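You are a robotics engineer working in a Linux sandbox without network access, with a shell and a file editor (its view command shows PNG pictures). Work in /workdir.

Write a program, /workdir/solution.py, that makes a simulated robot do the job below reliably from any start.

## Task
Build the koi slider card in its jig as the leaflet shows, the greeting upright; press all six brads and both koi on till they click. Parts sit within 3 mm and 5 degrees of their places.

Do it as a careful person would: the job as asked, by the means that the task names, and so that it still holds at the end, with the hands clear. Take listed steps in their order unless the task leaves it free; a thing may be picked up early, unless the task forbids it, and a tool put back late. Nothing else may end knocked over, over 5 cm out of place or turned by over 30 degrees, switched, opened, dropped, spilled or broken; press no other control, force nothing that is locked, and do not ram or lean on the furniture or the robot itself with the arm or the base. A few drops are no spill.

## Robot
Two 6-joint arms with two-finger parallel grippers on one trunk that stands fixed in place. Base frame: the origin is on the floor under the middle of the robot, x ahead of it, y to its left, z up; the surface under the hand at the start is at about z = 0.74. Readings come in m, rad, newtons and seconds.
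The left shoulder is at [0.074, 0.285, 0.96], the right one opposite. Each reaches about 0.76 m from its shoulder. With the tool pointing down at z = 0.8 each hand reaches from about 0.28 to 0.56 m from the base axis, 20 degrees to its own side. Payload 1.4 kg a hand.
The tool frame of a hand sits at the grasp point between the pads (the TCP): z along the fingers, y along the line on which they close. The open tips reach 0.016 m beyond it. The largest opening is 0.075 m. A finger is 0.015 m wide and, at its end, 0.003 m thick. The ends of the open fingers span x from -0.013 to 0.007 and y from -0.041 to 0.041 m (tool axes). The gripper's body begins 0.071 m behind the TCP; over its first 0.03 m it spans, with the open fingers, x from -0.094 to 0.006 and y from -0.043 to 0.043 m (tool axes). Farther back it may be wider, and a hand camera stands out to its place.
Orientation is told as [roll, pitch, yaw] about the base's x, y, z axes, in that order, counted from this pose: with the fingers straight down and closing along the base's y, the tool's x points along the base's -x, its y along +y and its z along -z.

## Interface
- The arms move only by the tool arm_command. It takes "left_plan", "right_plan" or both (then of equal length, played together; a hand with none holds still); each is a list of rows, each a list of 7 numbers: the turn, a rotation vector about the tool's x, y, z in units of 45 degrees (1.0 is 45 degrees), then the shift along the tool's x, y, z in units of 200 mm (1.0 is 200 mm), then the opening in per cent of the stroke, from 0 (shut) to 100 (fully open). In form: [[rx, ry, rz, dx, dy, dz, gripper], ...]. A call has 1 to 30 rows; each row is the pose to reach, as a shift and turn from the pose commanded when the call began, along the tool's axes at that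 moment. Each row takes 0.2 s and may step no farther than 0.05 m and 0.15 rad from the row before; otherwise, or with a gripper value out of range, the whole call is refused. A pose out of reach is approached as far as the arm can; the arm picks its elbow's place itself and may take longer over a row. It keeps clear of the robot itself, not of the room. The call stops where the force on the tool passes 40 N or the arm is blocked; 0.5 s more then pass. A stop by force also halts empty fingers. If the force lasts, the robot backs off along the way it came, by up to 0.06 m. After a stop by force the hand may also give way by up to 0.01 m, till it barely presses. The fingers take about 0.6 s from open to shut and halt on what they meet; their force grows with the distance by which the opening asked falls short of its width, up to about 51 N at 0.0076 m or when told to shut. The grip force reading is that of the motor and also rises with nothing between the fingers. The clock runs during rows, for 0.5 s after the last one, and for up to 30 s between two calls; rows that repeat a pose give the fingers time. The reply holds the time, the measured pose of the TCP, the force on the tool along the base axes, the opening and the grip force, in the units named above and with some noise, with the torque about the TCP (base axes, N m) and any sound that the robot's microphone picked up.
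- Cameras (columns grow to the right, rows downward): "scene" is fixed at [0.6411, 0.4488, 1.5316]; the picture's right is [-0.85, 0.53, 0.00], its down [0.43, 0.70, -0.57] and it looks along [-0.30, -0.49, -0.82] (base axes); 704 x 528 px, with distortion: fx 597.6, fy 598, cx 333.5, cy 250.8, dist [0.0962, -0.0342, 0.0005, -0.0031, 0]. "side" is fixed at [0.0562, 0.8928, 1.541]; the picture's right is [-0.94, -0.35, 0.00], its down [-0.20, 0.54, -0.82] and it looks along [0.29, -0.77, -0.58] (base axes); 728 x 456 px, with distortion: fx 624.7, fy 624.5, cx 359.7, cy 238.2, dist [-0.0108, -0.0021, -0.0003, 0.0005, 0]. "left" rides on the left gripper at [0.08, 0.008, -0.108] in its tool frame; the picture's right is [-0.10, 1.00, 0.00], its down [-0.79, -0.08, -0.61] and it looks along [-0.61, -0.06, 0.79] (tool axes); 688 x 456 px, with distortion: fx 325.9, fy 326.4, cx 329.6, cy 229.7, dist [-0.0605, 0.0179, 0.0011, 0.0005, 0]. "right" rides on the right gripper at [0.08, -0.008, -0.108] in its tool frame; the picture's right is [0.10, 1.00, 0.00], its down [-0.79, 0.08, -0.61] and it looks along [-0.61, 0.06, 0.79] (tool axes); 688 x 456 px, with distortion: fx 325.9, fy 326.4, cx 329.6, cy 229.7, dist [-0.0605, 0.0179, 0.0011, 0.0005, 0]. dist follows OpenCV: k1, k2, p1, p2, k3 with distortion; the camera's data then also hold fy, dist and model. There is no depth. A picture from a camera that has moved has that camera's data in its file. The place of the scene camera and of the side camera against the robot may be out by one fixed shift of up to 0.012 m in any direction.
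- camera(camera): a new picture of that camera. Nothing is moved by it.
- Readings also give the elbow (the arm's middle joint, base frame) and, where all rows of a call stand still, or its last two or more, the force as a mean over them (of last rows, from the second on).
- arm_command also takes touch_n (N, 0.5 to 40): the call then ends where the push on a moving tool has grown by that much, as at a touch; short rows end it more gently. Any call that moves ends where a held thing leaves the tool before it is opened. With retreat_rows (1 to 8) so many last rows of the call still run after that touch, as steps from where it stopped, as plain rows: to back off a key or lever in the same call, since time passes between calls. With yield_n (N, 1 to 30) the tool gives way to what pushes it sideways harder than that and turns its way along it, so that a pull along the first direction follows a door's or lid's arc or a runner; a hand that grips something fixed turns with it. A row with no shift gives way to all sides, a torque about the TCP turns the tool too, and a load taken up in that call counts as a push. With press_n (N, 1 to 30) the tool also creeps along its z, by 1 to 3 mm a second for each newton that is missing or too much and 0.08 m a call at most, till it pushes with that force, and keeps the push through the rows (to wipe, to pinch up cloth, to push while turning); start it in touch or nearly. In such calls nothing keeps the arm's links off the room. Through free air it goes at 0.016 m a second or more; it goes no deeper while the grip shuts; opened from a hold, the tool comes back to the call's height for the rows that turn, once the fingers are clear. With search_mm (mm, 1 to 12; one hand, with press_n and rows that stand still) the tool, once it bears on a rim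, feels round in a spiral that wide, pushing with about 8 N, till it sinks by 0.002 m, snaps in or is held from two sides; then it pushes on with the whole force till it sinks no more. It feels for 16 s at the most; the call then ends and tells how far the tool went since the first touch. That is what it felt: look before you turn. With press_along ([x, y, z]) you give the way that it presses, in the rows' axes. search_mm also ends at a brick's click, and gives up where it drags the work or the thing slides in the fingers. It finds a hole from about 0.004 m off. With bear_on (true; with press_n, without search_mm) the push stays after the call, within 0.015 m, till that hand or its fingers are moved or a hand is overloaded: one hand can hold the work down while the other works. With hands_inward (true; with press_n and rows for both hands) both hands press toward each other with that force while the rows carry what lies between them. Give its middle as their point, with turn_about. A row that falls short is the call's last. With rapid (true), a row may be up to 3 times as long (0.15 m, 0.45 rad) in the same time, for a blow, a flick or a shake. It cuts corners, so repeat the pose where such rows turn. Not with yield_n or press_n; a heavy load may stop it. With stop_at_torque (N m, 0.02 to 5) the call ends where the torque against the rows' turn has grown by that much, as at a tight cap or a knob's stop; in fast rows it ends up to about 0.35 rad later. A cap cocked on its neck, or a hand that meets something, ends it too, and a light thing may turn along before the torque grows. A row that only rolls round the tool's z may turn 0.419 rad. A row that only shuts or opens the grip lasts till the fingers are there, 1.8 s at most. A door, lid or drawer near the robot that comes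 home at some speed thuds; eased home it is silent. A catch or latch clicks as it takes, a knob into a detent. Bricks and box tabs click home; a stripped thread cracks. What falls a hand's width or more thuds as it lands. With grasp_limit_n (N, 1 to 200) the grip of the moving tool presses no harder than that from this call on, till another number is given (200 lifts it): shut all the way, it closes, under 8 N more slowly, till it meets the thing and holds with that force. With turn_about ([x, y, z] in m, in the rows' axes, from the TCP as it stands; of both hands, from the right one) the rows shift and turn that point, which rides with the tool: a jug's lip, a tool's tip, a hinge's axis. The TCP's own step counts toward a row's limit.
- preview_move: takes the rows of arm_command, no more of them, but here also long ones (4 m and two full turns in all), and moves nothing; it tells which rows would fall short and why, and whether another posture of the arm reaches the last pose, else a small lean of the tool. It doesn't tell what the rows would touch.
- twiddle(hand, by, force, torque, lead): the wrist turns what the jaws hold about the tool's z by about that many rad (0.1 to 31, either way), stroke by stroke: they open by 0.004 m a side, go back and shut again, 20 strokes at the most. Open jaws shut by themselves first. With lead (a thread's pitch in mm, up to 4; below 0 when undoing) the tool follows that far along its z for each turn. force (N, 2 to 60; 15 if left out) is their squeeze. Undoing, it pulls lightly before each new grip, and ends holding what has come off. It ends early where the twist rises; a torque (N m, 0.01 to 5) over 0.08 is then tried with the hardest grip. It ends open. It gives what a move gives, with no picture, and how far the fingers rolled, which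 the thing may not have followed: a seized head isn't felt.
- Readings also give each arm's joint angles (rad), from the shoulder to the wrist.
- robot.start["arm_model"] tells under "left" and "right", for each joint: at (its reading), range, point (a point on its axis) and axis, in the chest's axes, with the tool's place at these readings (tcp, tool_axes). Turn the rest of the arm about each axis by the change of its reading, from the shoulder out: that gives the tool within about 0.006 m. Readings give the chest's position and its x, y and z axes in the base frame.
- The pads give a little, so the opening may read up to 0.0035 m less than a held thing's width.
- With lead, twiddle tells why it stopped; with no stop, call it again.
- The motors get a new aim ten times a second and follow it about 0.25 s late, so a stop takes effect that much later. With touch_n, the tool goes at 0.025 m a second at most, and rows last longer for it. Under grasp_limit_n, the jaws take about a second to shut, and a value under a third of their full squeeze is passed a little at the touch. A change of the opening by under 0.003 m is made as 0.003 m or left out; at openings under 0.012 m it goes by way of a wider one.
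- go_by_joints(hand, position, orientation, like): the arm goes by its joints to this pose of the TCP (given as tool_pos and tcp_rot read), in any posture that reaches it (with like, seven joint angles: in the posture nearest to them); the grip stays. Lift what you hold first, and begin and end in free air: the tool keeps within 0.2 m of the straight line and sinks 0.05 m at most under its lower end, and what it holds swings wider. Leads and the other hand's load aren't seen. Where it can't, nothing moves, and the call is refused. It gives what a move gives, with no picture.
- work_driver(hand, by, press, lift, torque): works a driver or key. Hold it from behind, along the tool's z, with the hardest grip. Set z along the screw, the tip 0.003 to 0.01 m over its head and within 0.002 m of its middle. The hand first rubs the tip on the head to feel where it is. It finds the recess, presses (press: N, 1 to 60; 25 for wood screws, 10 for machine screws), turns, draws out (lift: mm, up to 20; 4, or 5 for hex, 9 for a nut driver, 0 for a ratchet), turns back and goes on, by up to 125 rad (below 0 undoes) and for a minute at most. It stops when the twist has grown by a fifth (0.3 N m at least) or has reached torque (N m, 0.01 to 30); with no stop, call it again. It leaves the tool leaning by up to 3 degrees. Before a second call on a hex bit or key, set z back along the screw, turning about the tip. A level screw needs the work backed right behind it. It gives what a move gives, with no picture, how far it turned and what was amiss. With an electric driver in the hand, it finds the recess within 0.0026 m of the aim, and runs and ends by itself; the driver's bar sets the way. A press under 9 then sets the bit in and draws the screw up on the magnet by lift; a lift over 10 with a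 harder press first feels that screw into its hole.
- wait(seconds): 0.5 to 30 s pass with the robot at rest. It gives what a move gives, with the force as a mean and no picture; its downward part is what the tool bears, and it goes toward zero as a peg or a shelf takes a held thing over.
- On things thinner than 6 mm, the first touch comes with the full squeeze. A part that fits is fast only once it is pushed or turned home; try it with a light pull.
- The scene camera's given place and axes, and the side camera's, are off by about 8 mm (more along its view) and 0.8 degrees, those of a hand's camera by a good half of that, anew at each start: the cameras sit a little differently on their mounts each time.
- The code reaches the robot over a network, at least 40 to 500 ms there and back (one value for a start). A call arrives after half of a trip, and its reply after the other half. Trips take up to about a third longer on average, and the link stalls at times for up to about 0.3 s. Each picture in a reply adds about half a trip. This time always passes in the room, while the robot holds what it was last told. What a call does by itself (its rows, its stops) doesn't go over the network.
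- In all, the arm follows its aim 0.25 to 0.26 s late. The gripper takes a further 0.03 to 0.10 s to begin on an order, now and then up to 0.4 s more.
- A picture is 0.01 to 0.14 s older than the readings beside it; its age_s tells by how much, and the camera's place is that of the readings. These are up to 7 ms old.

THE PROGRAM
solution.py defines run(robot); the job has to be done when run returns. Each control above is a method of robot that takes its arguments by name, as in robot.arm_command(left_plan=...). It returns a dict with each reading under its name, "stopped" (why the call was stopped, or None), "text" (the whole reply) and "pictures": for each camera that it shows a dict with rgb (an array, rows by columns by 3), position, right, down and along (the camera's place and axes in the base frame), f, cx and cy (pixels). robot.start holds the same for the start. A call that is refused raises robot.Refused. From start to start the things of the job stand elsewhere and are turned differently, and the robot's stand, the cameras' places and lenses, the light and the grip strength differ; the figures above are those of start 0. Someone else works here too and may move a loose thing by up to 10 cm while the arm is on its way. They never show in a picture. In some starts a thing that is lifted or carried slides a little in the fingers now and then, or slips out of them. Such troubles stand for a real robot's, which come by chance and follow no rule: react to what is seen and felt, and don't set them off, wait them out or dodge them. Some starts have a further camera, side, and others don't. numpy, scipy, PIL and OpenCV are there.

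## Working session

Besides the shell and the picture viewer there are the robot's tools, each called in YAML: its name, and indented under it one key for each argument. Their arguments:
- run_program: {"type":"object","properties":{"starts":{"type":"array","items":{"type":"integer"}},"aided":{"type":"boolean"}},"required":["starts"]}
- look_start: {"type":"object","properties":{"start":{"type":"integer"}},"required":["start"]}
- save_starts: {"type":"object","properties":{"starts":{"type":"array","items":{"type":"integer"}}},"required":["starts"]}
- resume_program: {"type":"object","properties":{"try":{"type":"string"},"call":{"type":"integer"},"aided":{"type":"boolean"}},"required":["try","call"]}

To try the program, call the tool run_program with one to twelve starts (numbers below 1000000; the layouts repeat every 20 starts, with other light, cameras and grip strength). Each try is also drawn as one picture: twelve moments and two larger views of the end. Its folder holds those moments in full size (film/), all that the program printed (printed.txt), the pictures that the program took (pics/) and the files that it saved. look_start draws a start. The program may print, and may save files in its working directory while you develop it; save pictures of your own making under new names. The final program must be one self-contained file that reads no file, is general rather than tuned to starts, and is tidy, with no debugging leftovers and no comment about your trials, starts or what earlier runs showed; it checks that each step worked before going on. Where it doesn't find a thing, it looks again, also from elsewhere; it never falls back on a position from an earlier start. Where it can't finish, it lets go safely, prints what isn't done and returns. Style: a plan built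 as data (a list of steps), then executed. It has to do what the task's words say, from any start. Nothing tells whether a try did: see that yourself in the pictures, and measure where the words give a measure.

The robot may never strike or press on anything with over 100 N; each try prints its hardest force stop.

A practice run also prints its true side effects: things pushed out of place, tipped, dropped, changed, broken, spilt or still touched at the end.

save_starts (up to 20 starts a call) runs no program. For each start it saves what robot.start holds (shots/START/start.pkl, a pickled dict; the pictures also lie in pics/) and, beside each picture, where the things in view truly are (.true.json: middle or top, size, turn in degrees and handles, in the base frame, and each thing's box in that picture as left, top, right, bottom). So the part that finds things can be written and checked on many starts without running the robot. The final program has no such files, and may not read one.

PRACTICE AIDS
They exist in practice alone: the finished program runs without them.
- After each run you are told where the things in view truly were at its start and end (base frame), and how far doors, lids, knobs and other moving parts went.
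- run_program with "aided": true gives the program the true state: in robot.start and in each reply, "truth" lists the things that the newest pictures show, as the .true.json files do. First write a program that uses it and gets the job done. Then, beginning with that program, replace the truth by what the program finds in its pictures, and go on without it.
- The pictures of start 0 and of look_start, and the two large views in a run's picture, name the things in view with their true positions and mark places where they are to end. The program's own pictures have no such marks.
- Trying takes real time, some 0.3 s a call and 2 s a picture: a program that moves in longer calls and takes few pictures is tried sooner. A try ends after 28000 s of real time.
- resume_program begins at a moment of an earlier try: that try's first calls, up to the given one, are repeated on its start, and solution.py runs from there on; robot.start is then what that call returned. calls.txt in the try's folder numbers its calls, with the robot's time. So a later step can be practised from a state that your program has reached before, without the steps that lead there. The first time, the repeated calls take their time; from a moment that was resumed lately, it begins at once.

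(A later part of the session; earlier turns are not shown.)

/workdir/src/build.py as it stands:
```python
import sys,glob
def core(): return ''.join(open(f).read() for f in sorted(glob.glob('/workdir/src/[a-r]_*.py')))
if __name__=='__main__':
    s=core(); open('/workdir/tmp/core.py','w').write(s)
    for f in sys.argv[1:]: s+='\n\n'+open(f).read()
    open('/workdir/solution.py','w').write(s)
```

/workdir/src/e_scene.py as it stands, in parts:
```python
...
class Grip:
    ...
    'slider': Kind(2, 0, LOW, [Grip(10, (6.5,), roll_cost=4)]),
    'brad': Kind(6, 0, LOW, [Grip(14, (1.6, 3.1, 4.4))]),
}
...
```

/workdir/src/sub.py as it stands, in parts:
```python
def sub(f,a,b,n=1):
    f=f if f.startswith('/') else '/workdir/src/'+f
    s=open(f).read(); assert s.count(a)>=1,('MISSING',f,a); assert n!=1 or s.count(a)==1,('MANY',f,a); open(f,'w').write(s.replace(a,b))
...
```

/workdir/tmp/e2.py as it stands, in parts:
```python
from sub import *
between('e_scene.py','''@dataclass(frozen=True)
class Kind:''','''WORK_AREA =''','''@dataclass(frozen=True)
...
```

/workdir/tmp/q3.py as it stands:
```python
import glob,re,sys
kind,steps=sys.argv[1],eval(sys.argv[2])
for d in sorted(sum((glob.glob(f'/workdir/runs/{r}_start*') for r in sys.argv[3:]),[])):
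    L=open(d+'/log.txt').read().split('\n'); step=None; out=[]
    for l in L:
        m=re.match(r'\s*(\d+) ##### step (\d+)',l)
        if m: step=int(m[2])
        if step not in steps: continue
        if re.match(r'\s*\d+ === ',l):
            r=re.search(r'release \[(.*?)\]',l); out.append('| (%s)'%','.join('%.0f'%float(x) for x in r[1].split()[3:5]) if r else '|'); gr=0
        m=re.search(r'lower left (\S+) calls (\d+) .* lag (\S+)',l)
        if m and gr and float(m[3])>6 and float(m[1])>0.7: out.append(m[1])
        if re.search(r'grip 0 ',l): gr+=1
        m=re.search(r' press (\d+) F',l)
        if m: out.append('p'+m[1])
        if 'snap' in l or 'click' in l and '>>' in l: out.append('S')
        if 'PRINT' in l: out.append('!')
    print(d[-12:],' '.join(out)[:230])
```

```bash
cd /workdir/src; cat > /tmp/e1.py <<'EOF'
from sub import *
sub('e_scene.py',"Grip(14, (1.6, 3.1, 4.4))","Grip(14, (2.2, 3.3, 4.4))")
EOF
PYTHONPATH=. python3 /tmp/e1.py; python3 build.py ../tmp/dev.py ../tmp/x_job.py; cd ../tmp; (OMP_NUM_THREADS=1 timeout 560 python3 plantest.py '[3,6,9,13,2]' > pt1.txt 2>&1 & OMP_NUM_THREADS=1 timeout 560 python3 plantest.py '[17,10,14,19,0]' > pt2.txt 2>&1; wait); cat pt1.txt pt2.txt | grep -o "^[0-9]* \|koi[^|;]*\|NONE[^|;]*" | tr '\n' ' ' | cut -c1-2500
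```

```text
3  koiR c1.1 y3 l40 r0 e218/112  koiR c0.7 y3 l30 r-0 e196/112 6  koiL c1.1 y3 l40 r-0/l40 r0 e104/130  koiRset down>(-175,35 t0) c0.9 y3 l30 r-0 e191/92  koiL c0.5 y3 l20 r-0/l20 r0 e198/92 9  koiL c0.4 y3 l20 r-0 e111/116  koiRset down>(-140,0 t0) c1.2 y3 l40 r-0/l40 r0 e223/111  koiL c0.3 y3 l10 r-0 e187/115 13  koiL c0.2 y3 l10 r0 e115/120  koiRset down>(-105,0 t0) c0.8 y3 l30 r-0 e225/95  koiL c0.2 y3 l-0 r-0/l-0 r0 e173/120 2  koiR c0.1 y3 l-0 r0 e228/128  koiR c0.1 y3 l0 r-0 e227/153 17  koiL c0.3 y3 l10 r-0/l10 r0 e115/119  koiRset down>(-105,0 t0) c0.8 y3 l30 r-0/l30 r0 e225/94  koiL c0.2 y3 l0 r-0/l-0 r0 e173/120 10  koiL c0.8 y3 l30 r-0/l30 r0 e105/134  koiR c1.4 y3 l40 r-0 e233/87 14  koiR c0.2 y3 l10 r-0 e225/123  koiR c0.1 y3 l0 r-0/l-0 r0 e204/124 19  koiL c0.4 y3 l20 r-0/l20 r0 e106/137  koiR c0.9 y3 l30 r-0 e235/89 0  koiR c0.4 y3 l20 r-0 e223/120  koiR c0.2 y3 l10 r-0/l10 r0 e201/119 
```

run_program:
  starts: [252,253,254,255,256,257,258,259,263,266,269,270]
  aided: true

```text
start 252: the program ran to its end; ended at 1558 s after 961 calls; force stops 0; side effects: none; picture: runs/047_start252/film.png
truly, at the start (base frame, m): black spacer strip middle [0.559, -0.2, 0.761], turned -90.0 degrees; black spacer strip middle [0.511, -0.2, 0.761], turned -90.0 degrees; black spacer strip middle [0.463, -0.2, 0.761], turned -90.0 degrees; mint green inked band middle [0.472, 0.29, 0.76], turned -90.0 degrees; teal inked band middle [0.397, 0.29, 0.76], turned -90.0 degrees; blue inked band middle [0.547, 0.29, 0.76], turned -90.0 degrees; greeting banner middle [0.327, 0.29, 0.76], turned -90.0 degrees; lily pad middle [0.327, -0.145, 0.76], turned -90.0 degrees; white slider middle [0.391, 0.158, 0.755], turned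 1.0 degrees; lily pad middle [0.327, -0.245, 0.76], turned -90.0 degrees; white slider middle [0.371, 0.117, 0.755], turned 75.0 degrees; orange koi middle [0.397, -0.142, 0.761], turned -90.0 degrees; orange koi middle [0.397, -0.242, 0.761], turned -90.0 degrees; gold brad middle [0.295, -0.015, 0.754], turned -146.0 degrees; gold brad middle [0.266, -0.169, 0.745], turned 38.0 degrees; gold brad middle [0.282, -0.063, 0.754], turned 31.0 degrees
truly, at the end (base frame, m): black spacer strip middle [0.443, 0.044, 0.754], turned -90.0 degrees; black spacer strip middle [0.488, 0.045, 0.754], turned -90.0 degrees; black spacer strip middle [0.532, 0.044, 0.754], turned -90.0 degrees; mint green inked band middle [0.532, 0.044, 0.757], turned -90.0 degrees; teal inked band middle [0.488, 0.045, 0.757], turned -90.0 degrees; blue inked band middle [0.444, 0.044, 0.757], turned -90.0 degrees; greeting banner middle [0.444, 0.044, 0.76], turned -90.0 degrees; lily pad middle [0.532, 0.118, 0.76], turned -90.0 degrees; white slider middle [0.509, 0.044, 0.758], turned -102.0 degrees; lily pad middle [0.532, -0.03, 0.76], turned -90.0 degrees; white slider middle [0.466, 0.045, 0.758], turned 31.0 degrees; orange koi middle [0.466, 0.048, 0.764], turned -90.0 degrees; orange koi middle [0.509, 0.046, 0.764], turned -88.0 degrees; gold brad middle [0.531, 0.119, 0.768], turned 155.0 degrees; gold brad middle [0.488, -0.029, 0.765], turned 159.0 degrees; gold brad middle [0.487, 0.119, 0.765], turned 46.0 degrees

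start 253: the program ran to its end; ended at 1135 s after 765 calls; force stops 0; side effects: none; picture: runs/047_start253/film.png
truly, at the start (base frame, m): black spacer strip middle [0.559, -0.1, 0.761], turned -90.0 degrees; black spacer strip middle [0.511, -0.1, 0.761], turned -90.0 degrees; black spacer strip middle [0.463, -0.1, 0.761], turned -90.0 degrees; mint green inked band middle [0.472, 0.39, 0.76], turned -90.0 degrees; teal inked band middle [0.397, 0.39, 0.76], turned -90.0 degrees; blue inked band middle [0.547, 0.39, 0.76], turned -90.0 degrees; greeting banner middle [0.327, 0.39, 0.76], turned -90.0 degrees; lily pad middle [0.327, -0.045, 0.76], turned -90.0 degrees; white slider middle [0.37, 0.185, 0.755], turned -90.0 degrees; lily pad middle [0.327, -0.145, 0.76], turned -90.0 degrees; white slider middle [0.375, 0.236, 0.755], turned 152.0 degrees; orange koi middle [0.397, -0.042, 0.761], turned -90.0 degrees; orange koi middle [0.397, -0.142, 0.761], turned -90.0 degrees; gold brad middle [0.6, 0.329, 0.745], turned 76.0 degrees; gold brad middle [0.311, 0.035, 0.754], turned -46.0 degrees; gold brad middle [0.358, -0.085, 0.754], turned 174.0 degrees
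truly, at the end (base frame, m): black spacer strip middle [0.443, 0.146, 0.754], turned -90.0 degrees; black spacer strip middle [0.487, 0.145, 0.754], turned -90.0 degrees; black spacer strip middle [0.531, 0.146, 0.754], turned -90.0 degrees; mint green inked band middle [0.532, 0.145, 0.757], turned -90.0 degrees; teal inked band middle [0.487, 0.145, 0.757], turned -90.0 degrees; blue inked band middle [0.444, 0.145, 0.757], turned -90.0 degrees; greeting banner middle [0.443, 0.145, 0.76], turned -90.0 degrees; lily pad middle [0.532, 0.219, 0.76], turned -90.0 degrees; white slider middle [0.51, 0.145, 0.758], turned -30.0 degrees; lily pad middle [0.531, 0.071, 0.76], turned -90.0 degrees; white slider middle [0.465, 0.145, 0.758], turned 152.0 degrees; orange koi middle [0.397, -0.042, 0.761], turned -90.0 degrees; orange koi middle [0.397, -0.142, 0.761], turned -90.0 degrees; gold brad middle [0.666, 0.327, 0.745], turned 110.0 degrees; gold brad middle [0.531, 0.219, 0.768], turned 59.0 degrees; gold brad middle [0.487, 0.219, 0.765], turned 129.0 degrees

start 254: the program ran to its end; ended at 1388 s after 952 calls; force stops 0; side effects: none; picture: runs/047_start254/film.png
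truly, at the start (base frame, m): black spacer strip middle [0.509, -0.3, 0.761], turned -90.0 degrees; black spacer strip middle [0.461, -0.3, 0.761], turned -90.0 degrees; black spacer strip middle [0.413, -0.3, 0.761], turned -90.0 degrees; mint green inked band middle [0.422, 0.19, 0.76], turned -90.0 degrees; teal inked band middle [0.347, 0.19, 0.76], turned -90.0 degrees; blue inked band middle [0.497, 0.19, 0.76], turned -90.0 degrees; greeting banner middle [0.277, 0.19, 0.76], turned -90.0 degrees; lily pad middle [0.277, -0.245, 0.76], turned -90.0 degrees; white slider middle [0.336, 0.022, 0.755], turned -60.0 degrees; lily pad middle [0.277, -0.345, 0.76], turned -90.0 degrees; white slider middle [0.32, -0.095, 0.755], turned -90.0 degrees; orange koi middle [0.347, -0.242, 0.761], turned -90.0 degrees; orange koi middle [0.347, -0.342, 0.761], turned -90.0 degrees; gold brad middle [0.205, 0.003, 0.745], turned 17.0 degrees; gold brad middle [0.229, -0.061, 0.754], turned -74.0 degrees; gold brad middle [0.33, -0.179, 0.754], turned 6.0 degrees
truly, at the end (base frame, m): black spacer strip middle [0.393, -0.054, 0.754], turned -90.0 degrees; black spacer strip middle [0.437, -0.054, 0.754], turned -90.0 degrees; black spacer strip middle [0.481, -0.055, 0.754], turned -90.0 degrees; mint green inked band middle [0.481, -0.055, 0.757], turned -90.0 degrees; teal inked band middle [0.437, -0.054, 0.757], turned -90.0 degrees; blue inked band middle [0.393, -0.054, 0.757], turned -90.0 degrees; greeting banner middle [0.392, -0.054, 0.76], turned -90.0 degrees; lily pad middle [0.481, 0.019, 0.76], turned -90.0 degrees; white slider middle [0.459, -0.053, 0.758], turned -14.0 degrees; lily pad middle [0.481, -0.128, 0.76], turned -90.0 degrees; white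 slider middle [0.414, -0.054, 0.758], turned -106.0 degrees; orange koi middle [0.414, -0.052, 0.764], turned -91.0 degrees; orange koi middle [0.459, -0.051, 0.764], turned -89.0 degrees; gold brad middle [0.393, -0.128, 0.768], turned 92.0 degrees; gold brad middle [0.393, 0.02, 0.768], turned -164.0 degrees; gold brad middle [0.481, -0.129, 0.768], turned 22.0 degrees
solution.py:1779: UserWarning: Gimbal lock detected. Setting third angle to zero since it is not possible to uniquely determine all angles.
  return parts and next_move(self, parts, seat)

start 255: the program ran to its end; ended at 1374 s after 881 calls; force stops 0; side effects: none; picture: runs/047_start255/film.png
truly, at the start (base frame, m): black spacer strip middle [0.509, -0.3, 0.761], turned -90.0 degrees; black spacer strip middle [0.461, -0.3, 0.761], turned -90.0 degrees; black spacer strip middle [0.413, -0.3, 0.761], turned -90.0 degrees; mint green inked band middle [0.422, 0.19, 0.76], turned -90.0 degrees; teal inked band middle [0.347, 0.19, 0.76], turned -90.0 degrees; blue inked band middle [0.497, 0.19, 0.76], turned -90.0 degrees; greeting banner middle [0.277, 0.19, 0.76], turned -90.0 degrees; lily pad middle [0.277, -0.245, 0.76], turned -90.0 degrees; white slider middle [0.334, 0.027, 0.755], turned -177.0 degrees; lily pad middle [0.277, -0.345, 0.76], turned -90.0 degrees; white slider middle [0.337, -0.072, 0.755], turned 94.0 degrees; orange koi middle [0.347, -0.242, 0.761], turned -90.0 degrees; orange koi middle [0.347, -0.342, 0.761], turned -90.0 degrees; gold brad middle [0.306, 0.064, 0.754], turned 4.0 degrees; gold brad middle [0.3, -0.014, 0.754], turned 149.0 degrees; gold brad middle [0.211, -0.046, 0.747], turned 91.0 degrees
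truly, at the end (base frame, m): black spacer strip middle [0.394, -0.055, 0.754], turned -90.0 degrees; black spacer strip middle [0.438, -0.055, 0.754], turned -90.0 degrees; black spacer strip middle [0.482, -0.054, 0.754], turned -90.0 degrees; mint green inked band middle [0.482, -0.056, 0.757], turned -90.0 degrees; teal inked band middle [0.438, -0.056, 0.757], turned -90.0 degrees; blue inked band middle [0.394, -0.055, 0.757], turned -90.0 degrees; greeting banner middle [0.393, -0.055, 0.76], turned -90.0 degrees; lily pad middle [0.481, -0.129, 0.76], turned -90.0 degrees; white slider middle [0.416, -0.055, 0.758], turned 154.0 degrees; lily pad middle [0.482, 0.018, 0.76], turned -91.0 degrees; white slider middle [0.46, -0.054, 0.758], turned 108.0 degrees; orange koi middle [0.416, -0.052, 0.764], turned -90.0 degrees; orange koi middle [0.46, -0.051, 0.764], turned -90.0 degrees; gold brad middle [0.481, 0.019, 0.768], turned -85.0 degrees; gold brad middle [0.437, 0.019, 0.765], turned -151.0 degrees; gold brad middle [0.393, -0.129, 0.768], turned -29.0 degrees

start 256: the program ran to its end; ended at 1647 s after 954 calls; force stops 0; side effects: none; picture: runs/047_start256/film.png
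truly, at the start (base frame, m): black spacer strip middle [0.609, -0.2, 0.761], turned -90.0 degrees; black spacer strip middle [0.561, -0.2, 0.761], turned -90.0 degrees; black spacer strip middle [0.513, -0.2, 0.761], turned -90.0 degrees; mint green inked band middle [0.522, 0.29, 0.76], turned -90.0 degrees; teal inked band middle [0.447, 0.29, 0.76], turned -90.0 degrees; blue inked band middle [0.597, 0.29, 0.76], turned -90.0 degrees; greeting banner middle [0.377, 0.29, 0.76], turned -90.0 degrees; lily pad middle [0.377, -0.145, 0.76], turned -90.0 degrees; white slider middle [0.431, 0.137, 0.755], turned 4.0 degrees; lily pad middle [0.377, -0.245, 0.76], turned -90.0 degrees; white slider middle [0.42, 0.005, 0.755], turned -90.0 degrees; orange koi middle [0.447, -0.142, 0.761], turned -90.0 degrees; orange koi middle [0.447, -0.242, 0.761], turned -90.0 degrees; gold brad middle [0.382, 0.008, 0.754], turned 173.0 degrees; gold brad middle [0.428, -0.06, 0.754], turned -145.0 degrees; gold brad middle [0.599, -0.081, 0.754], turned 172.0 degrees
truly, at the end (base frame, m): black spacer strip middle [0.494, 0.045, 0.754], turned -90.0 degrees; black spacer strip middle [0.582, 0.046, 0.754], turned -90.0 degrees; black spacer strip middle [0.538, 0.046, 0.754], turned -90.0 degrees; mint green inked band middle [0.582, 0.045, 0.757], turned -90.0 degrees; teal inked band middle [0.537, 0.045, 0.757], turned -90.0 degrees; blue inked band middle [0.493, 0.045, 0.757], turned -90.0 degrees; greeting banner middle [0.494, 0.045, 0.76], turned -90.0 degrees; lily pad middle [0.582, 0.12, 0.76], turned -91.0 degrees; white slider middle [0.559, 0.045, 0.758], turned 33.0 degrees; lily pad middle [0.582, -0.028, 0.76], turned -96.0 degrees; white slider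 middle [0.515, 0.044, 0.758], turned 106.0 degrees; orange koi middle [0.515, 0.047, 0.764], turned -87.0 degrees; orange koi middle [0.559, 0.048, 0.764], turned -91.0 degrees; gold brad middle [0.538, 0.119, 0.765], turned 98.0 degrees; gold brad middle [0.582, -0.028, 0.768], turned -145.0 degrees; gold brad middle [0.494, -0.029, 0.768], turned -169.0 degrees

start 257: the program ran to its end; ended at 1290 s after 857 calls; force stops 0; side effects: none; picture: runs/047_start257/film.png
truly, at the start (base frame, m): black spacer strip middle [0.559, -0.1, 0.761], turned -90.0 degrees; black spacer strip middle [0.511, -0.1, 0.761], turned -90.0 degrees; black spacer strip middle [0.463, -0.1, 0.761], turned -90.0 degrees; mint green inked band middle [0.472, 0.39, 0.76], turned -90.0 degrees; teal inked band middle [0.397, 0.39, 0.76], turned -90.0 degrees; blue inked band middle [0.547, 0.39, 0.76], turned -90.0 degrees; greeting banner middle [0.327, 0.39, 0.76], turned -90.0 degrees; lily pad middle [0.327, -0.045, 0.76], turned -90.0 degrees; white slider middle [0.377, 0.259, 0.755], turned 159.0 degrees; lily pad middle [0.327, -0.145, 0.76], turned -90.0 degrees; white slider middle [0.38, 0.2, 0.755], turned 20.0 degrees; orange koi middle [0.397, -0.042, 0.761], turned -90.0 degrees; orange koi middle [0.397, -0.142, 0.761], turned -90.0 degrees; gold brad middle [0.265, 0.445, 0.745], turned 126.0 degrees; gold brad middle [0.6, 0.134, 0.745], turned 14.0 degrees; gold brad middle [0.263, 0.292, 0.745], turned 45.0 degrees
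truly, at the end (base frame, m): black spacer strip middle [0.443, 0.145, 0.754], turned -90.0 degrees; black spacer strip middle [0.488, 0.145, 0.754], turned -90.0 degrees; black spacer strip middle [0.532, 0.145, 0.754], turned -90.0 degrees; mint green inked band middle [0.532, 0.144, 0.757], turned -90.0 degrees; teal inked band middle [0.487, 0.145, 0.757], turned -90.0 degrees; blue inked band middle [0.444, 0.144, 0.757], turned -90.0 degrees; greeting banner middle [0.444, 0.144, 0.76], turned -90.0 degrees; lily pad middle [0.531, 0.218, 0.76], turned -90.0 degrees; white slider middle [0.51, 0.145, 0.758], turned 97.0 degrees; lily pad middle [0.532, 0.071, 0.76], turned -90.0 degrees; white slider middle [0.466, 0.145, 0.758], turned 6.0 degrees; orange koi middle [0.51, 0.148, 0.764], turned -90.0 degrees; orange koi middle [0.466, 0.148, 0.764], turned -90.0 degrees; gold brad middle [0.443, 0.219, 0.768], turned 111.0 degrees; gold brad middle [0.487, 0.219, 0.765], turned 0.0 degrees; gold brad middle [0.531, 0.071, 0.768], turned -89.0 degrees

start 258: the program ran to its end; ended at 1364 s after 889 calls; force stops 0; side effects: none; picture: runs/047_start258/film.png
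truly, at the start (base frame, m): black spacer strip middle [0.509, -0.3, 0.761], turned -90.0 degrees; black spacer strip middle [0.461, -0.3, 0.761], turned -90.0 degrees; black spacer strip middle [0.413, -0.3, 0.761], turned -90.0 degrees; mint green inked band middle [0.422, 0.19, 0.76], turned -90.0 degrees; teal inked band middle [0.347, 0.19, 0.76], turned -90.0 degrees; blue inked band middle [0.497, 0.19, 0.76], turned -90.0 degrees; greeting banner middle [0.277, 0.19, 0.76], turned -90.0 degrees; lily pad middle [0.277, -0.245, 0.76], turned -90.0 degrees; white slider middle [0.33, 0.044, 0.755], turned -132.0 degrees; lily pad middle [0.277, -0.345, 0.76], turned -90.0 degrees; white slider middle [0.32, -0.095, 0.755], turned -90.0 degrees; orange koi middle [0.347, -0.242, 0.761], turned -90.0 degrees; orange koi middle [0.347, -0.342, 0.761], turned -90.0 degrees; gold brad middle [0.235, 0.224, 0.754], turned 127.0 degrees; gold brad middle [0.219, 0.107, 0.748], turned 111.0 degrees; gold brad middle [0.278, -0.07, 0.754], turned 76.0 degrees
truly, at the end (base frame, m): black spacer strip middle [0.393, -0.054, 0.754], turned -90.0 degrees; black spacer strip middle [0.438, -0.054, 0.754], turned -90.0 degrees; black spacer strip middle [0.482, -0.054, 0.754], turned -90.0 degrees; mint green inked band middle [0.482, -0.055, 0.757], turned -90.0 degrees; teal inked band middle [0.438, -0.054, 0.757], turned -90.0 degrees; blue inked band middle [0.394, -0.055, 0.757], turned -90.0 degrees; greeting banner middle [0.394, -0.055, 0.76], turned -90.0 degrees; lily pad middle [0.482, 0.019, 0.76], turned -90.0 degrees; white slider middle [0.46, -0.053, 0.758], turned 154.0 degrees; lily pad middle [0.481, -0.128, 0.76], turned -90.0 degrees; white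 slider middle [0.415, -0.053, 0.758], turned -91.0 degrees; orange koi middle [0.46, -0.051, 0.764], turned -90.0 degrees; orange koi middle [0.415, -0.051, 0.764], turned -90.0 degrees; gold brad middle [0.394, 0.019, 0.768], turned 80.0 degrees; gold brad middle [0.394, -0.129, 0.768], turned -25.0 degrees; gold brad middle [0.482, 0.019, 0.768], turned -165.0 degrees

start 259: the program ran to its end; ended at 1372 s after 908 calls; force stops 0; side effects: none; picture: runs/047_start259/film.png
truly, at the start (base frame, m): black spacer strip middle [0.559, -0.15, 0.761], turned -90.0 degrees; black spacer strip middle [0.511, -0.15, 0.761], turned -90.0 degrees; black spacer strip middle [0.463, -0.15, 0.761], turned -90.0 degrees; mint green inked band middle [0.472, 0.34, 0.76], turned -90.0 degrees; teal inked band middle [0.397, 0.34, 0.76], turned -90.0 degrees; blue inked band middle [0.547, 0.34, 0.76], turned -90.0 degrees; greeting banner middle [0.327, 0.34, 0.76], turned -90.0 degrees; lily pad middle [0.327, -0.095, 0.76], turned -90.0 degrees; white slider middle [0.378, 0.154, 0.755], turned 34.0 degrees; lily pad middle [0.327, -0.195, 0.76], turned -90.0 degrees; white slider middle [0.392, 0.201, 0.755], turned -176.0 degrees; orange koi middle [0.397, -0.092, 0.761], turned -90.0 degrees; orange koi middle [0.397, -0.192, 0.761], turned -90.0 degrees; gold brad middle [0.284, 0.241, 0.754], turned -124.0 degrees; gold brad middle [0.256, 0.091, 0.745], turned -47.0 degrees; gold brad middle [0.58, 0.048, 0.754], turned -46.0 degrees
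truly, at the end (base frame, m): black spacer strip middle [0.443, 0.095, 0.754], turned -90.0 degrees; black spacer strip middle [0.488, 0.095, 0.754], turned -90.0 degrees; black spacer strip middle [0.532, 0.096, 0.754], turned -90.0 degrees; mint green inked band middle [0.532, 0.095, 0.757], turned -90.0 degrees; teal inked band middle [0.488, 0.095, 0.757], turned -90.0 degrees; blue inked band middle [0.443, 0.094, 0.757], turned -90.0 degrees; greeting banner middle [0.443, 0.094, 0.76], turned -90.0 degrees; lily pad middle [0.531, 0.169, 0.76], turned -86.0 degrees; white slider middle [0.464, 0.094, 0.758], turned 71.0 degrees; lily pad middle [0.531, 0.022, 0.76], turned -90.0 degrees; white slider middle [0.509, 0.095, 0.758], turned 78.0 degrees; orange koi middle [0.464, 0.097, 0.764], turned -90.0 degrees; orange koi middle [0.509, 0.098, 0.764], turned -88.0 degrees; gold brad middle [0.531, 0.169, 0.768], turned -34.0 degrees; gold brad middle [0.443, 0.021, 0.768], turned 135.0 degrees; gold brad middle [0.443, 0.169, 0.768], turned -32.0 degrees

start 263: the program ran to its end; ended at 1809 s after 1042 calls; force stops 0; side effects: none; picture: runs/047_start263/film.png
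truly, at the start (base frame, m): black spacer strip middle [0.659, -0.3, 0.761], turned -90.0 degrees; black spacer strip middle [0.611, -0.3, 0.761], turned -90.0 degrees; black spacer strip middle [0.563, -0.3, 0.761], turned -90.0 degrees; mint green inked band middle [0.572, 0.19, 0.76], turned -90.0 degrees; teal inked band middle [0.497, 0.19, 0.76], turned -90.0 degrees; blue inked band middle [0.647, 0.19, 0.76], turned -90.0 degrees; greeting banner middle [0.427, 0.19, 0.76], turned -90.0 degrees; lily pad middle [0.427, -0.245, 0.76], turned -90.0 degrees; white slider middle [0.47, -0.015, 0.755], turned -90.0 degrees; lily pad middle [0.427, -0.345, 0.76], turned -90.0 degrees; white slider middle [0.47, -0.095, 0.755], turned -90.0 degrees; orange koi middle [0.497, -0.242, 0.761], turned -90.0 degrees; orange koi middle [0.497, -0.342, 0.761], turned -90.0 degrees; gold brad middle [0.366, -0.16, 0.745], turned 24.0 degrees; gold brad middle [0.685, 0.055, 0.754], turned 8.0 degrees; gold brad middle [0.379, -0.012, 0.754], turned -100.0 degrees
truly, at the end (base frame, m): black spacer strip middle [0.543, -0.055, 0.754], turned -90.0 degrees; black spacer strip middle [0.588, -0.056, 0.754], turned -90.0 degrees; black spacer strip middle [0.632, -0.056, 0.754], turned -90.0 degrees; mint green inked band middle [0.632, -0.055, 0.757], turned -90.0 degrees; teal inked band middle [0.588, -0.056, 0.757], turned -90.0 degrees; blue inked band middle [0.543, -0.056, 0.757], turned -90.0 degrees; greeting banner middle [0.543, -0.055, 0.76], turned -90.0 degrees; lily pad middle [0.632, 0.019, 0.76], turned -90.0 degrees; white slider middle [0.566, -0.055, 0.758], turned 45.0 degrees; lily pad middle [0.632, -0.129, 0.76], turned -94.0 degrees; white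 slider middle [0.609, -0.054, 0.758], turned -90.0 degrees; orange koi middle [0.566, -0.052, 0.764], turned -90.0 degrees; orange koi middle [0.609, -0.052, 0.764], turned -90.0 degrees; gold brad middle [0.588, -0.129, 0.765], turned 37.0 degrees; gold brad middle [0.544, 0.019, 0.768], turned 156.0 degrees; gold brad middle [0.632, 0.019, 0.768], turned -84.0 degrees

start 266: the program ran to its end; ended at 3983 s after 2767 calls; force stops 0; side effects: none; picture: runs/047_start266/film.png
truly, at the start (base frame, m): black spacer strip middle [0.659, -0.15, 0.761], turned -90.0 degrees; black spacer strip middle [0.611, -0.15, 0.761], turned -90.0 degrees; black spacer strip middle [0.563, -0.15, 0.761], turned -90.0 degrees; mint green inked band middle [0.572, 0.34, 0.76], turned -90.0 degrees; teal inked band middle [0.497, 0.34, 0.76], turned -90.0 degrees; blue inked band middle [0.647, 0.34, 0.76], turned -90.0 degrees; greeting banner middle [0.427, 0.34, 0.76], turned -90.0 degrees; lily pad middle [0.427, -0.095, 0.76], turned -90.0 degrees; white slider middle [0.474, 0.218, 0.755], turned 61.0 degrees; lily pad middle [0.427, -0.195, 0.76], turned -90.0 degrees; white slider middle [0.47, 0.055, 0.755], turned -90.0 degrees; orange koi middle [0.497, -0.092, 0.761], turned -90.0 degrees; orange koi middle [0.497, -0.192, 0.761], turned -90.0 degrees; gold brad middle [0.659, 0.217, 0.754], turned -29.0 degrees; gold brad middle [0.365, 0.376, 0.745], turned 147.0 degrees; gold brad middle [0.36, -0.004, 0.745], turned 1.0 degrees
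truly, at the end (base frame, m): black spacer strip middle [0.544, 0.096, 0.754], turned -90.0 degrees; black spacer strip middle [0.588, 0.096, 0.754], turned -89.0 degrees; black spacer strip middle [0.632, 0.096, 0.754], turned -90.0 degrees; mint green inked band middle [0.633, 0.094, 0.757], turned -90.0 degrees; teal inked band middle [0.588, 0.095, 0.757], turned -90.0 degrees; blue inked band middle [0.545, 0.094, 0.757], turned -90.0 degrees; greeting banner middle [0.544, 0.094, 0.76], turned -90.0 degrees; lily pad middle [0.632, 0.169, 0.76], turned -89.0 degrees; white slider middle [0.567, 0.095, 0.758], turned 77.0 degrees; lily pad middle [0.632, 0.021, 0.76], turned -92.0 degrees; white slider middle [0.61, 0.096, 0.758], turned -74.0 degrees; orange koi middle [0.497, -0.093, 0.761], turned -90.0 degrees; orange koi middle [0.497, -0.193, 0.761], turned -90.0 degrees; gold brad middle [0.632, 0.021, 0.768], turned -59.0 degrees; gold brad middle [0.588, 0.021, 0.765], turned 118.0 degrees; gold brad middle [0.544, 0.169, 0.768], turned 76.0 degrees

start 269: the program ran to its end; ended at 1614 s after 949 calls; force stops 0; side effects: none; picture: runs/047_start269/film.png
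truly, at the start (base frame, m): black spacer strip middle [0.609, -0.1, 0.761], turned -90.0 degrees; black spacer strip middle [0.561, -0.1, 0.761], turned -90.0 degrees; black spacer strip middle [0.513, -0.1, 0.761], turned -90.0 degrees; mint green inked band middle [0.522, 0.39, 0.76], turned -90.0 degrees; teal inked band middle [0.447, 0.39, 0.76], turned -90.0 degrees; blue inked band middle [0.597, 0.39, 0.76], turned -90.0 degrees; greeting banner middle [0.377, 0.39, 0.76], turned -90.0 degrees; lily pad middle [0.377, -0.045, 0.76], turned -90.0 degrees; white slider middle [0.437, 0.223, 0.755], turned 17.0 degrees; lily pad middle [0.377, -0.145, 0.76], turned -90.0 degrees; white slider middle [0.42, 0.105, 0.755], turned -90.0 degrees; orange koi middle [0.447, -0.042, 0.761], turned -90.0 degrees; orange koi middle [0.447, -0.142, 0.761], turned -90.0 degrees; gold brad middle [0.318, 0.266, 0.749], turned 120.0 degrees; gold brad middle [0.379, 0.175, 0.754], turned 165.0 degrees; gold brad middle [0.33, -0.071, 0.754], turned -134.0 degrees
truly, at the end (base frame, m): black spacer strip middle [0.492, 0.144, 0.754], turned -90.0 degrees; black spacer strip middle [0.538, 0.145, 0.754], turned -90.0 degrees; black spacer strip middle [0.582, 0.145, 0.754], turned -90.0 degrees; mint green inked band middle [0.581, 0.144, 0.757], turned -90.0 degrees; teal inked band middle [0.538, 0.144, 0.757], turned -90.0 degrees; blue inked band middle [0.492, 0.145, 0.757], turned -90.0 degrees; greeting banner middle [0.492, 0.145, 0.76], turned -90.0 degrees; lily pad middle [0.582, 0.219, 0.76], turned -89.0 degrees; white slider middle [0.513, 0.145, 0.758], turned 62.0 degrees; lily pad middle [0.581, 0.07, 0.76], turned -90.0 degrees; white slider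 middle [0.559, 0.146, 0.758], turned 31.0 degrees; orange koi middle [0.559, 0.149, 0.764], turned -90.0 degrees; orange koi middle [0.513, 0.147, 0.764], turned -90.0 degrees; gold brad middle [0.493, 0.071, 0.768], turned 166.0 degrees; gold brad middle [0.581, 0.219, 0.768], turned -75.0 degrees; gold brad middle [0.581, 0.071, 0.768], turned -73.0 degrees

start 270: the program ran to its end; ended at 1452 s after 869 calls; force stops 0; side effects: none; picture: runs/047_start270/film.png
truly, at the start (base frame, m): black spacer strip middle [0.609, -0.15, 0.761], turned -90.0 degrees; black spacer strip middle [0.561, -0.15, 0.761], turned -90.0 degrees; black spacer strip middle [0.513, -0.15, 0.761], turned -90.0 degrees; mint green inked band middle [0.522, 0.34, 0.76], turned -90.0 degrees; teal inked band middle [0.447, 0.34, 0.76], turned -90.0 degrees; blue inked band middle [0.597, 0.34, 0.76], turned -90.0 degrees; greeting banner middle [0.377, 0.34, 0.76], turned -90.0 degrees; lily pad middle [0.377, -0.095, 0.76], turned -90.0 degrees; white slider middle [0.471, 0.217, 0.755], turned 87.0 degrees; lily pad middle [0.377, -0.195, 0.76], turned -90.0 degrees; white slider middle [0.424, 0.2, 0.755], turned 141.0 degrees; orange koi middle [0.447, -0.092, 0.761], turned -90.0 degrees; orange koi middle [0.447, -0.192, 0.761], turned -90.0 degrees; gold brad middle [0.312, 0.013, 0.745], turned 26.0 degrees; gold brad middle [0.441, 0.015, 0.754], turned 126.0 degrees; gold brad middle [0.328, 0.3, 0.754], turned 139.0 degrees
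truly, at the end (base frame, m): black spacer strip middle [0.492, 0.094, 0.754], turned -90.0 degrees; black spacer strip middle [0.538, 0.095, 0.754], turned -90.0 degrees; mint green inked band middle [0.582, 0.094, 0.757], turned -90.0 degrees; teal inked band middle [0.537, 0.094, 0.757], turned -90.0 degrees; blue inked band middle [0.493, 0.094, 0.757], turned -90.0 degrees; greeting banner middle [0.493, 0.094, 0.76], turned -90.0 degrees; lily pad middle [0.582, 0.169, 0.76], turned -89.0 degrees; white slider middle [0.514, 0.095, 0.758], turned 179.0 degrees; lily pad middle [0.581, 0.02, 0.76], turned -90.0 degrees; white slider middle [0.559, 0.095, 0.758], turned -172.0 degrees; orange koi middle [0.559, 0.098, 0.764], turned -91.0 degrees; orange koi middle [0.514, 0.097, 0.764], turned -90.0 degrees; gold brad middle [0.537, 0.021, 0.765], turned 116.0 degrees; gold brad middle [0.581, 0.021, 0.768], turned 127.0 degrees; gold brad middle [0.537, 0.169, 0.765], turned -131.0 degrees; gold brad middle [0.493, 0.169, 0.768], turned -127.0 degrees
```

```bash
cd /workdir/tmp; for s in 252 253 254 255 256 257 258 259 263 266 269 270; do echo == $s; grep "PRINT" ../runs/047_start$s/log.txt | sed 's/  */ /g; s/PRINT //' | cut -c1-110 | grep -v "not done" | head -14; done; OMP_NUM_THREADS=1 python3 q3.py koi '(17,18)' 047 | cut -c1-160
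```

```text
== 252
== 253
590 press brad on the near left pin: the brad is not where it was
== 254
== 255
== 256
347 lay blue band on the near strip: the left arm was stopped (stopped in row 6 (left hand): the held thing le
358 lay blue band on the near strip: the blue band is not where it was
382 lay blue band on the near strip: the blue band is not where it was
== 257
275 lay teal band on the middle strip: the left arm was stopped (stopped in row 5 (left hand): the held thing 
== 258
239 lay mint band on the far strip: the left arm was stopped (stopped in row 5 (left hand): the held thing lef
== 259
== 263
== 266
891 press brad on the near right pin: the right arm was stopped (stopped in row 3 (right hand): the held thing
1030 press brad on the near right pin: the left arm was stopped (stopped in row 16 (left hand): the arm was bl
1217 press brad on the near right pin: the left arm was stopped (stopped in row 16 (left hand): the arm was bl
1415 press brad on the near right pin: the brad does not go on
1619 press brad on the near right pin: the brad does not click
1823 press brad on the near right pin: the brad does not go on
2026 press brad on the near right pin: the right arm was stopped (stopped in row 17 (right hand): the arm was 
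2225 press brad on the near right pin: the right arm was stopped (stopped in row 16 (right hand): the arm was 
2426 press brad on the near right pin: the right arm was stopped (stopped in row 18 (right hand): the arm was 
2459 press brad on the near right pin: the brad is not where it was
2560 press brad on the near right pin: the left arm was stopped (stopped in row 15 (left hand): the arm was bl
2757 press brad on the near right pin: the brad does not click
== 269
== 270
047_start252 | (0,-30) p16 S p21 | (0,-20) p16 S p21
047_start253 
047_start254 | (0,-10) S p16 | (0,0) 4.5 1.0 p16 S p21
047_start255 | (0,0) 1.0 p16 S p21 | (0,0) 1.2 p16 S p21
047_start256 | (0,-40) p16 S p21 | (0,-30) p16 S p21
047_start257 | (0,-10) 1.1 p16 S p21 | (0,-30) | (0,0) 1.1 p16 S p21
047_start258 | (0,-10) 0.9 p16 S p21 | (0,0) p16 S p21
047_start259 | (0,-40) 4.4 S p16 | (0,-40) 1.3 p16 S p21
047_start263 | (0,-40) p16 S p21 | (0,-30) 1.1 p16 S p21
047_start266 
047_start269 | (0,-20) 0.8 p16 S p21 | (0,-40) | (0,-10) 0.8 p16 S p21
047_start270 | (0,-30) p16 S p21 | (0,-40) p16 S p21
```

```bash
cd /workdir/tmp; grep "===\|#####\|PRINT\|known brad\|sweep" ../runs/047_start253/log.txt | sed -n '1,8p;/step 14/,$p' | sed 's/  */ /g' | cut -c1-190 | head -40; echo; grep "===\|#####\|PRINT\|sweep" ../runs/047_start266/log.txt | sed -n '/step 14/,$p' | sed 's/  */ /g' | cut -c1-190 | head -20
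```

```text
 44 known brad [113.6 184.3 -9 0 0 0] 0 TRUE-est [-0.6 -0.3 -0.2] y76 t0
 44 known brad [-191.3 -44.1 0 0 0 0] 0 
 44 known brad [-220.9 -107.6 -9 0 0 0] 0 
 44 known brad [-176.3 -109.8 0 0 0 0] 0 TRUE-est [0.3 -0.2 -0.2] y-46 t0
 44 known brad [-129.1 -230 0 0 0 0] 0 TRUE-est [0.1 0 -0.2] y174 t0
 44 known brad [-204.4 -288.9 0 0 0 0] 0 
 44 ##### step 0 strip on the far pins
 44 === strip left at [-23.5 -245.5 10 0 0 0.2] SEAT cost 1.24 grip [-23.6 -217.4 26.5 0 -30 -89.8] seat [44 0 3 0 0 0] release [44 28 19.5 0 -30 -90] 5.9s
548 ##### step 14 brad on the middle right pin
548 === brad right at [-204.4 -288.9 0 0 0 0] SEAT cost 0.52 grip [-201.7 -286.2 20.3 0 20 45] seat [0 -74 10 0 0 120] release [-3.7 -73 30.3 0 20 165] 3.2s
586 ##### step 15 brad on the near left pin
586 === brad left at [113.6 184.3 -9 0 0 0] SEAT cost 0.73 grip [107.5 184.3 11.2 0 -30 0] seat [-44 74 13 0 0 -15] release [-49.8 75.6 33.2 0 -30 -15] 2.8s
590 PRINT press brad on the near left pin: the brad is not where it was
599 === brad left at [-220.9 -107.6 -9 0 0 0] SET DOWN cost 0.36 grip [-224.6 -107.6 10.4 0 5 0] seat [-105 -35 0 0 0 -30] release [-108.2 -33.1 19.4 0 5 -30] 8.4s
632 === brad left at [-105 -35 0 0 0 -30] SEAT cost 0.00 grip [-105 -35 18.7 0 0 -30] seat [-44 74 13 0 0 -15] release [-44 74 31.7 0 0 -15] 0.5s
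638 === brad left at [-105.1 -34.2 0 0 0 0] SEAT cost 0.00 grip [-105.1 -34.2 18.7 0 0 -30] seat [-44 74 13 0 0 15] release [-44 74 31.7 0 0 -15] 0.4s
677 ##### step 16 brad on the near right pin
765 PRINT not done: press brad on the near right pin
765 PRINT not done: press koi on the far slider
765 PRINT not done: press koi on the near slider
765 PRINT not done: straighten koi on the far slider
765 PRINT not done: straighten koi on the near slider

655 ##### step 14 brad on the middle right pin
655 === brad left at [-222.8 281.7 -9 0 0 0] SEAT cost 0.94 grip [-228.8 281.7 11.2 0 -30 0] seat [0 -74 10 0 0 -30] release [-5.2 -71 30.2 0 -30 -30] 4.3s
701 ##### step 15 brad on the near left pin
701 === brad left at [-228 -99.1 2.5 180 0 0] SET DOWN cost 5.31 grip [-235.4 -103.4 10.3 0 35 -150] seat [-175 35 8.2 109.4 58.5 106.7] release [-181.2 35 18.1 0 -45 0] 9.5s
735 === brad left at [-175 35 8.2 109.4 58.5 106.7] SET DOWN cost 4.06 grip [-168.3 35 20.3 0 10 0] seat [-175 35 7 90 60 90] release [-170.5 35 20 0 0 0] 8.2s
742 === brad left at [-175.1 35.7 7 90 0 90] SET DOWN cost 1.29 grip [-167.3 35.7 19.6 0 15 0] seat [-175 35 3.3 28 0 60] release [-181.4 38.7 16.1 0 -47 -30] 14.2s
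774 === brad left at [-175 35 3.3 28 0 60] SET DOWN cost 0.16 grip [-171.6 33 20.1 0 8 -30] seat [-175 35 1.8 15 0 60] release [-175 35 19.1 0 -5 -30] 10.2s
781 === brad left at [-176.8 36.4 0 0 0 0] SEAT cost 0.08 grip [-176.8 36.4 18.7 0 0 -15] seat [-44 74 13 0 0 90] release [-44 74 31.7 0 0 75] 0.5s
823 ##### step 16 brad on the near right pin
823 === brad right at [110 -134.5 -9 0 0 0] SHOVE cost 0.11 grip [101.9 -120.4 8.1 -50.7 -23.9 90] seat [110 -169.5 -9 0 0 0] release [101.9 -155.4 8.1 -50.7 -23.9 90] 12.6s
848 sweep miss [-0.3 -2.6 0.3 -4.3 -4.1 -4.7] F [2.0, 2.3, -1.2]
861 === brad right at [112.4 -161.2 -9 0 0 0] SET DOWN cost 4.90 grip [105.7 -166 13 27.2 -41.6 -18.9] seat [-175 70 0 0 0 60] release [-174.3 61.8 22 27.2 -41.6 41.1] 27.4s
861 === brad right at [112.4 -161.2 -9 0 0 0] SET DOWN cost 4.90 grip [105.7 -166 13 27.2 -41.6 -18.9] seat [-175 70 0 0 0 60] release [-174.3 61.8 22 27.2 -41.6 41.1] 28.3s
891 PRINT press brad on the near right pin: the right arm was stopped (stopped in row 3 (right hand): the held thing left the tool; the commanded pose is now the measured one)
902 === brad left at [-236.6 50.3 -4.5 40.1 0 -110] SET DOWN cost 0.35 grip [-241.5 52.1 11.7 0 -10.1 -20] seat [-175 35 1.8 15 0 -150] release [-173.9 33.1 18.7 0 15 -60] 2.3s
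939 === brad left at [-175 35 1.8 15 0 -150] SET DOWN cost 0.12 grip [-176.7 38 19 0 -10 -60] seat [-175 35 0 0 0 -120] release [-174 34.4 17.5 0 5 -30] 1.2s
945 === brad left at [-178.9 41.9 0 0 0 0] SEAT cost 0.35 grip [-175.6 43.8 20.3 0 20 30] seat [-44 -74 13 0 0 60] release [-44 -70.2 33.3 0 20 90] 2.6s
1030 PRINT press brad on the near right pin: the left arm was stopped (stopped in row 16 (left hand): the arm was blocked; the commanded pose is now the measured one)
1051 === brad left at [-175 70 0 0 0 0] SEAT cost 0.63 grip [-180.8 71.6 20.2 0 -30 -15] seat [-44 -74 13 0 0 -15] release [-49.2 -71 33.2 0 -30 -30] 5.0s
1057 === brad left at [-175.9 70.1 0 0 0 0] SEAT cost 0.63 grip [-181.7 71.6 20.2 0 -30 -15] seat [-44 -74 13 0 0 -15] release [-49.2 -71 33.2 0 -30 -30] 4.2s
```

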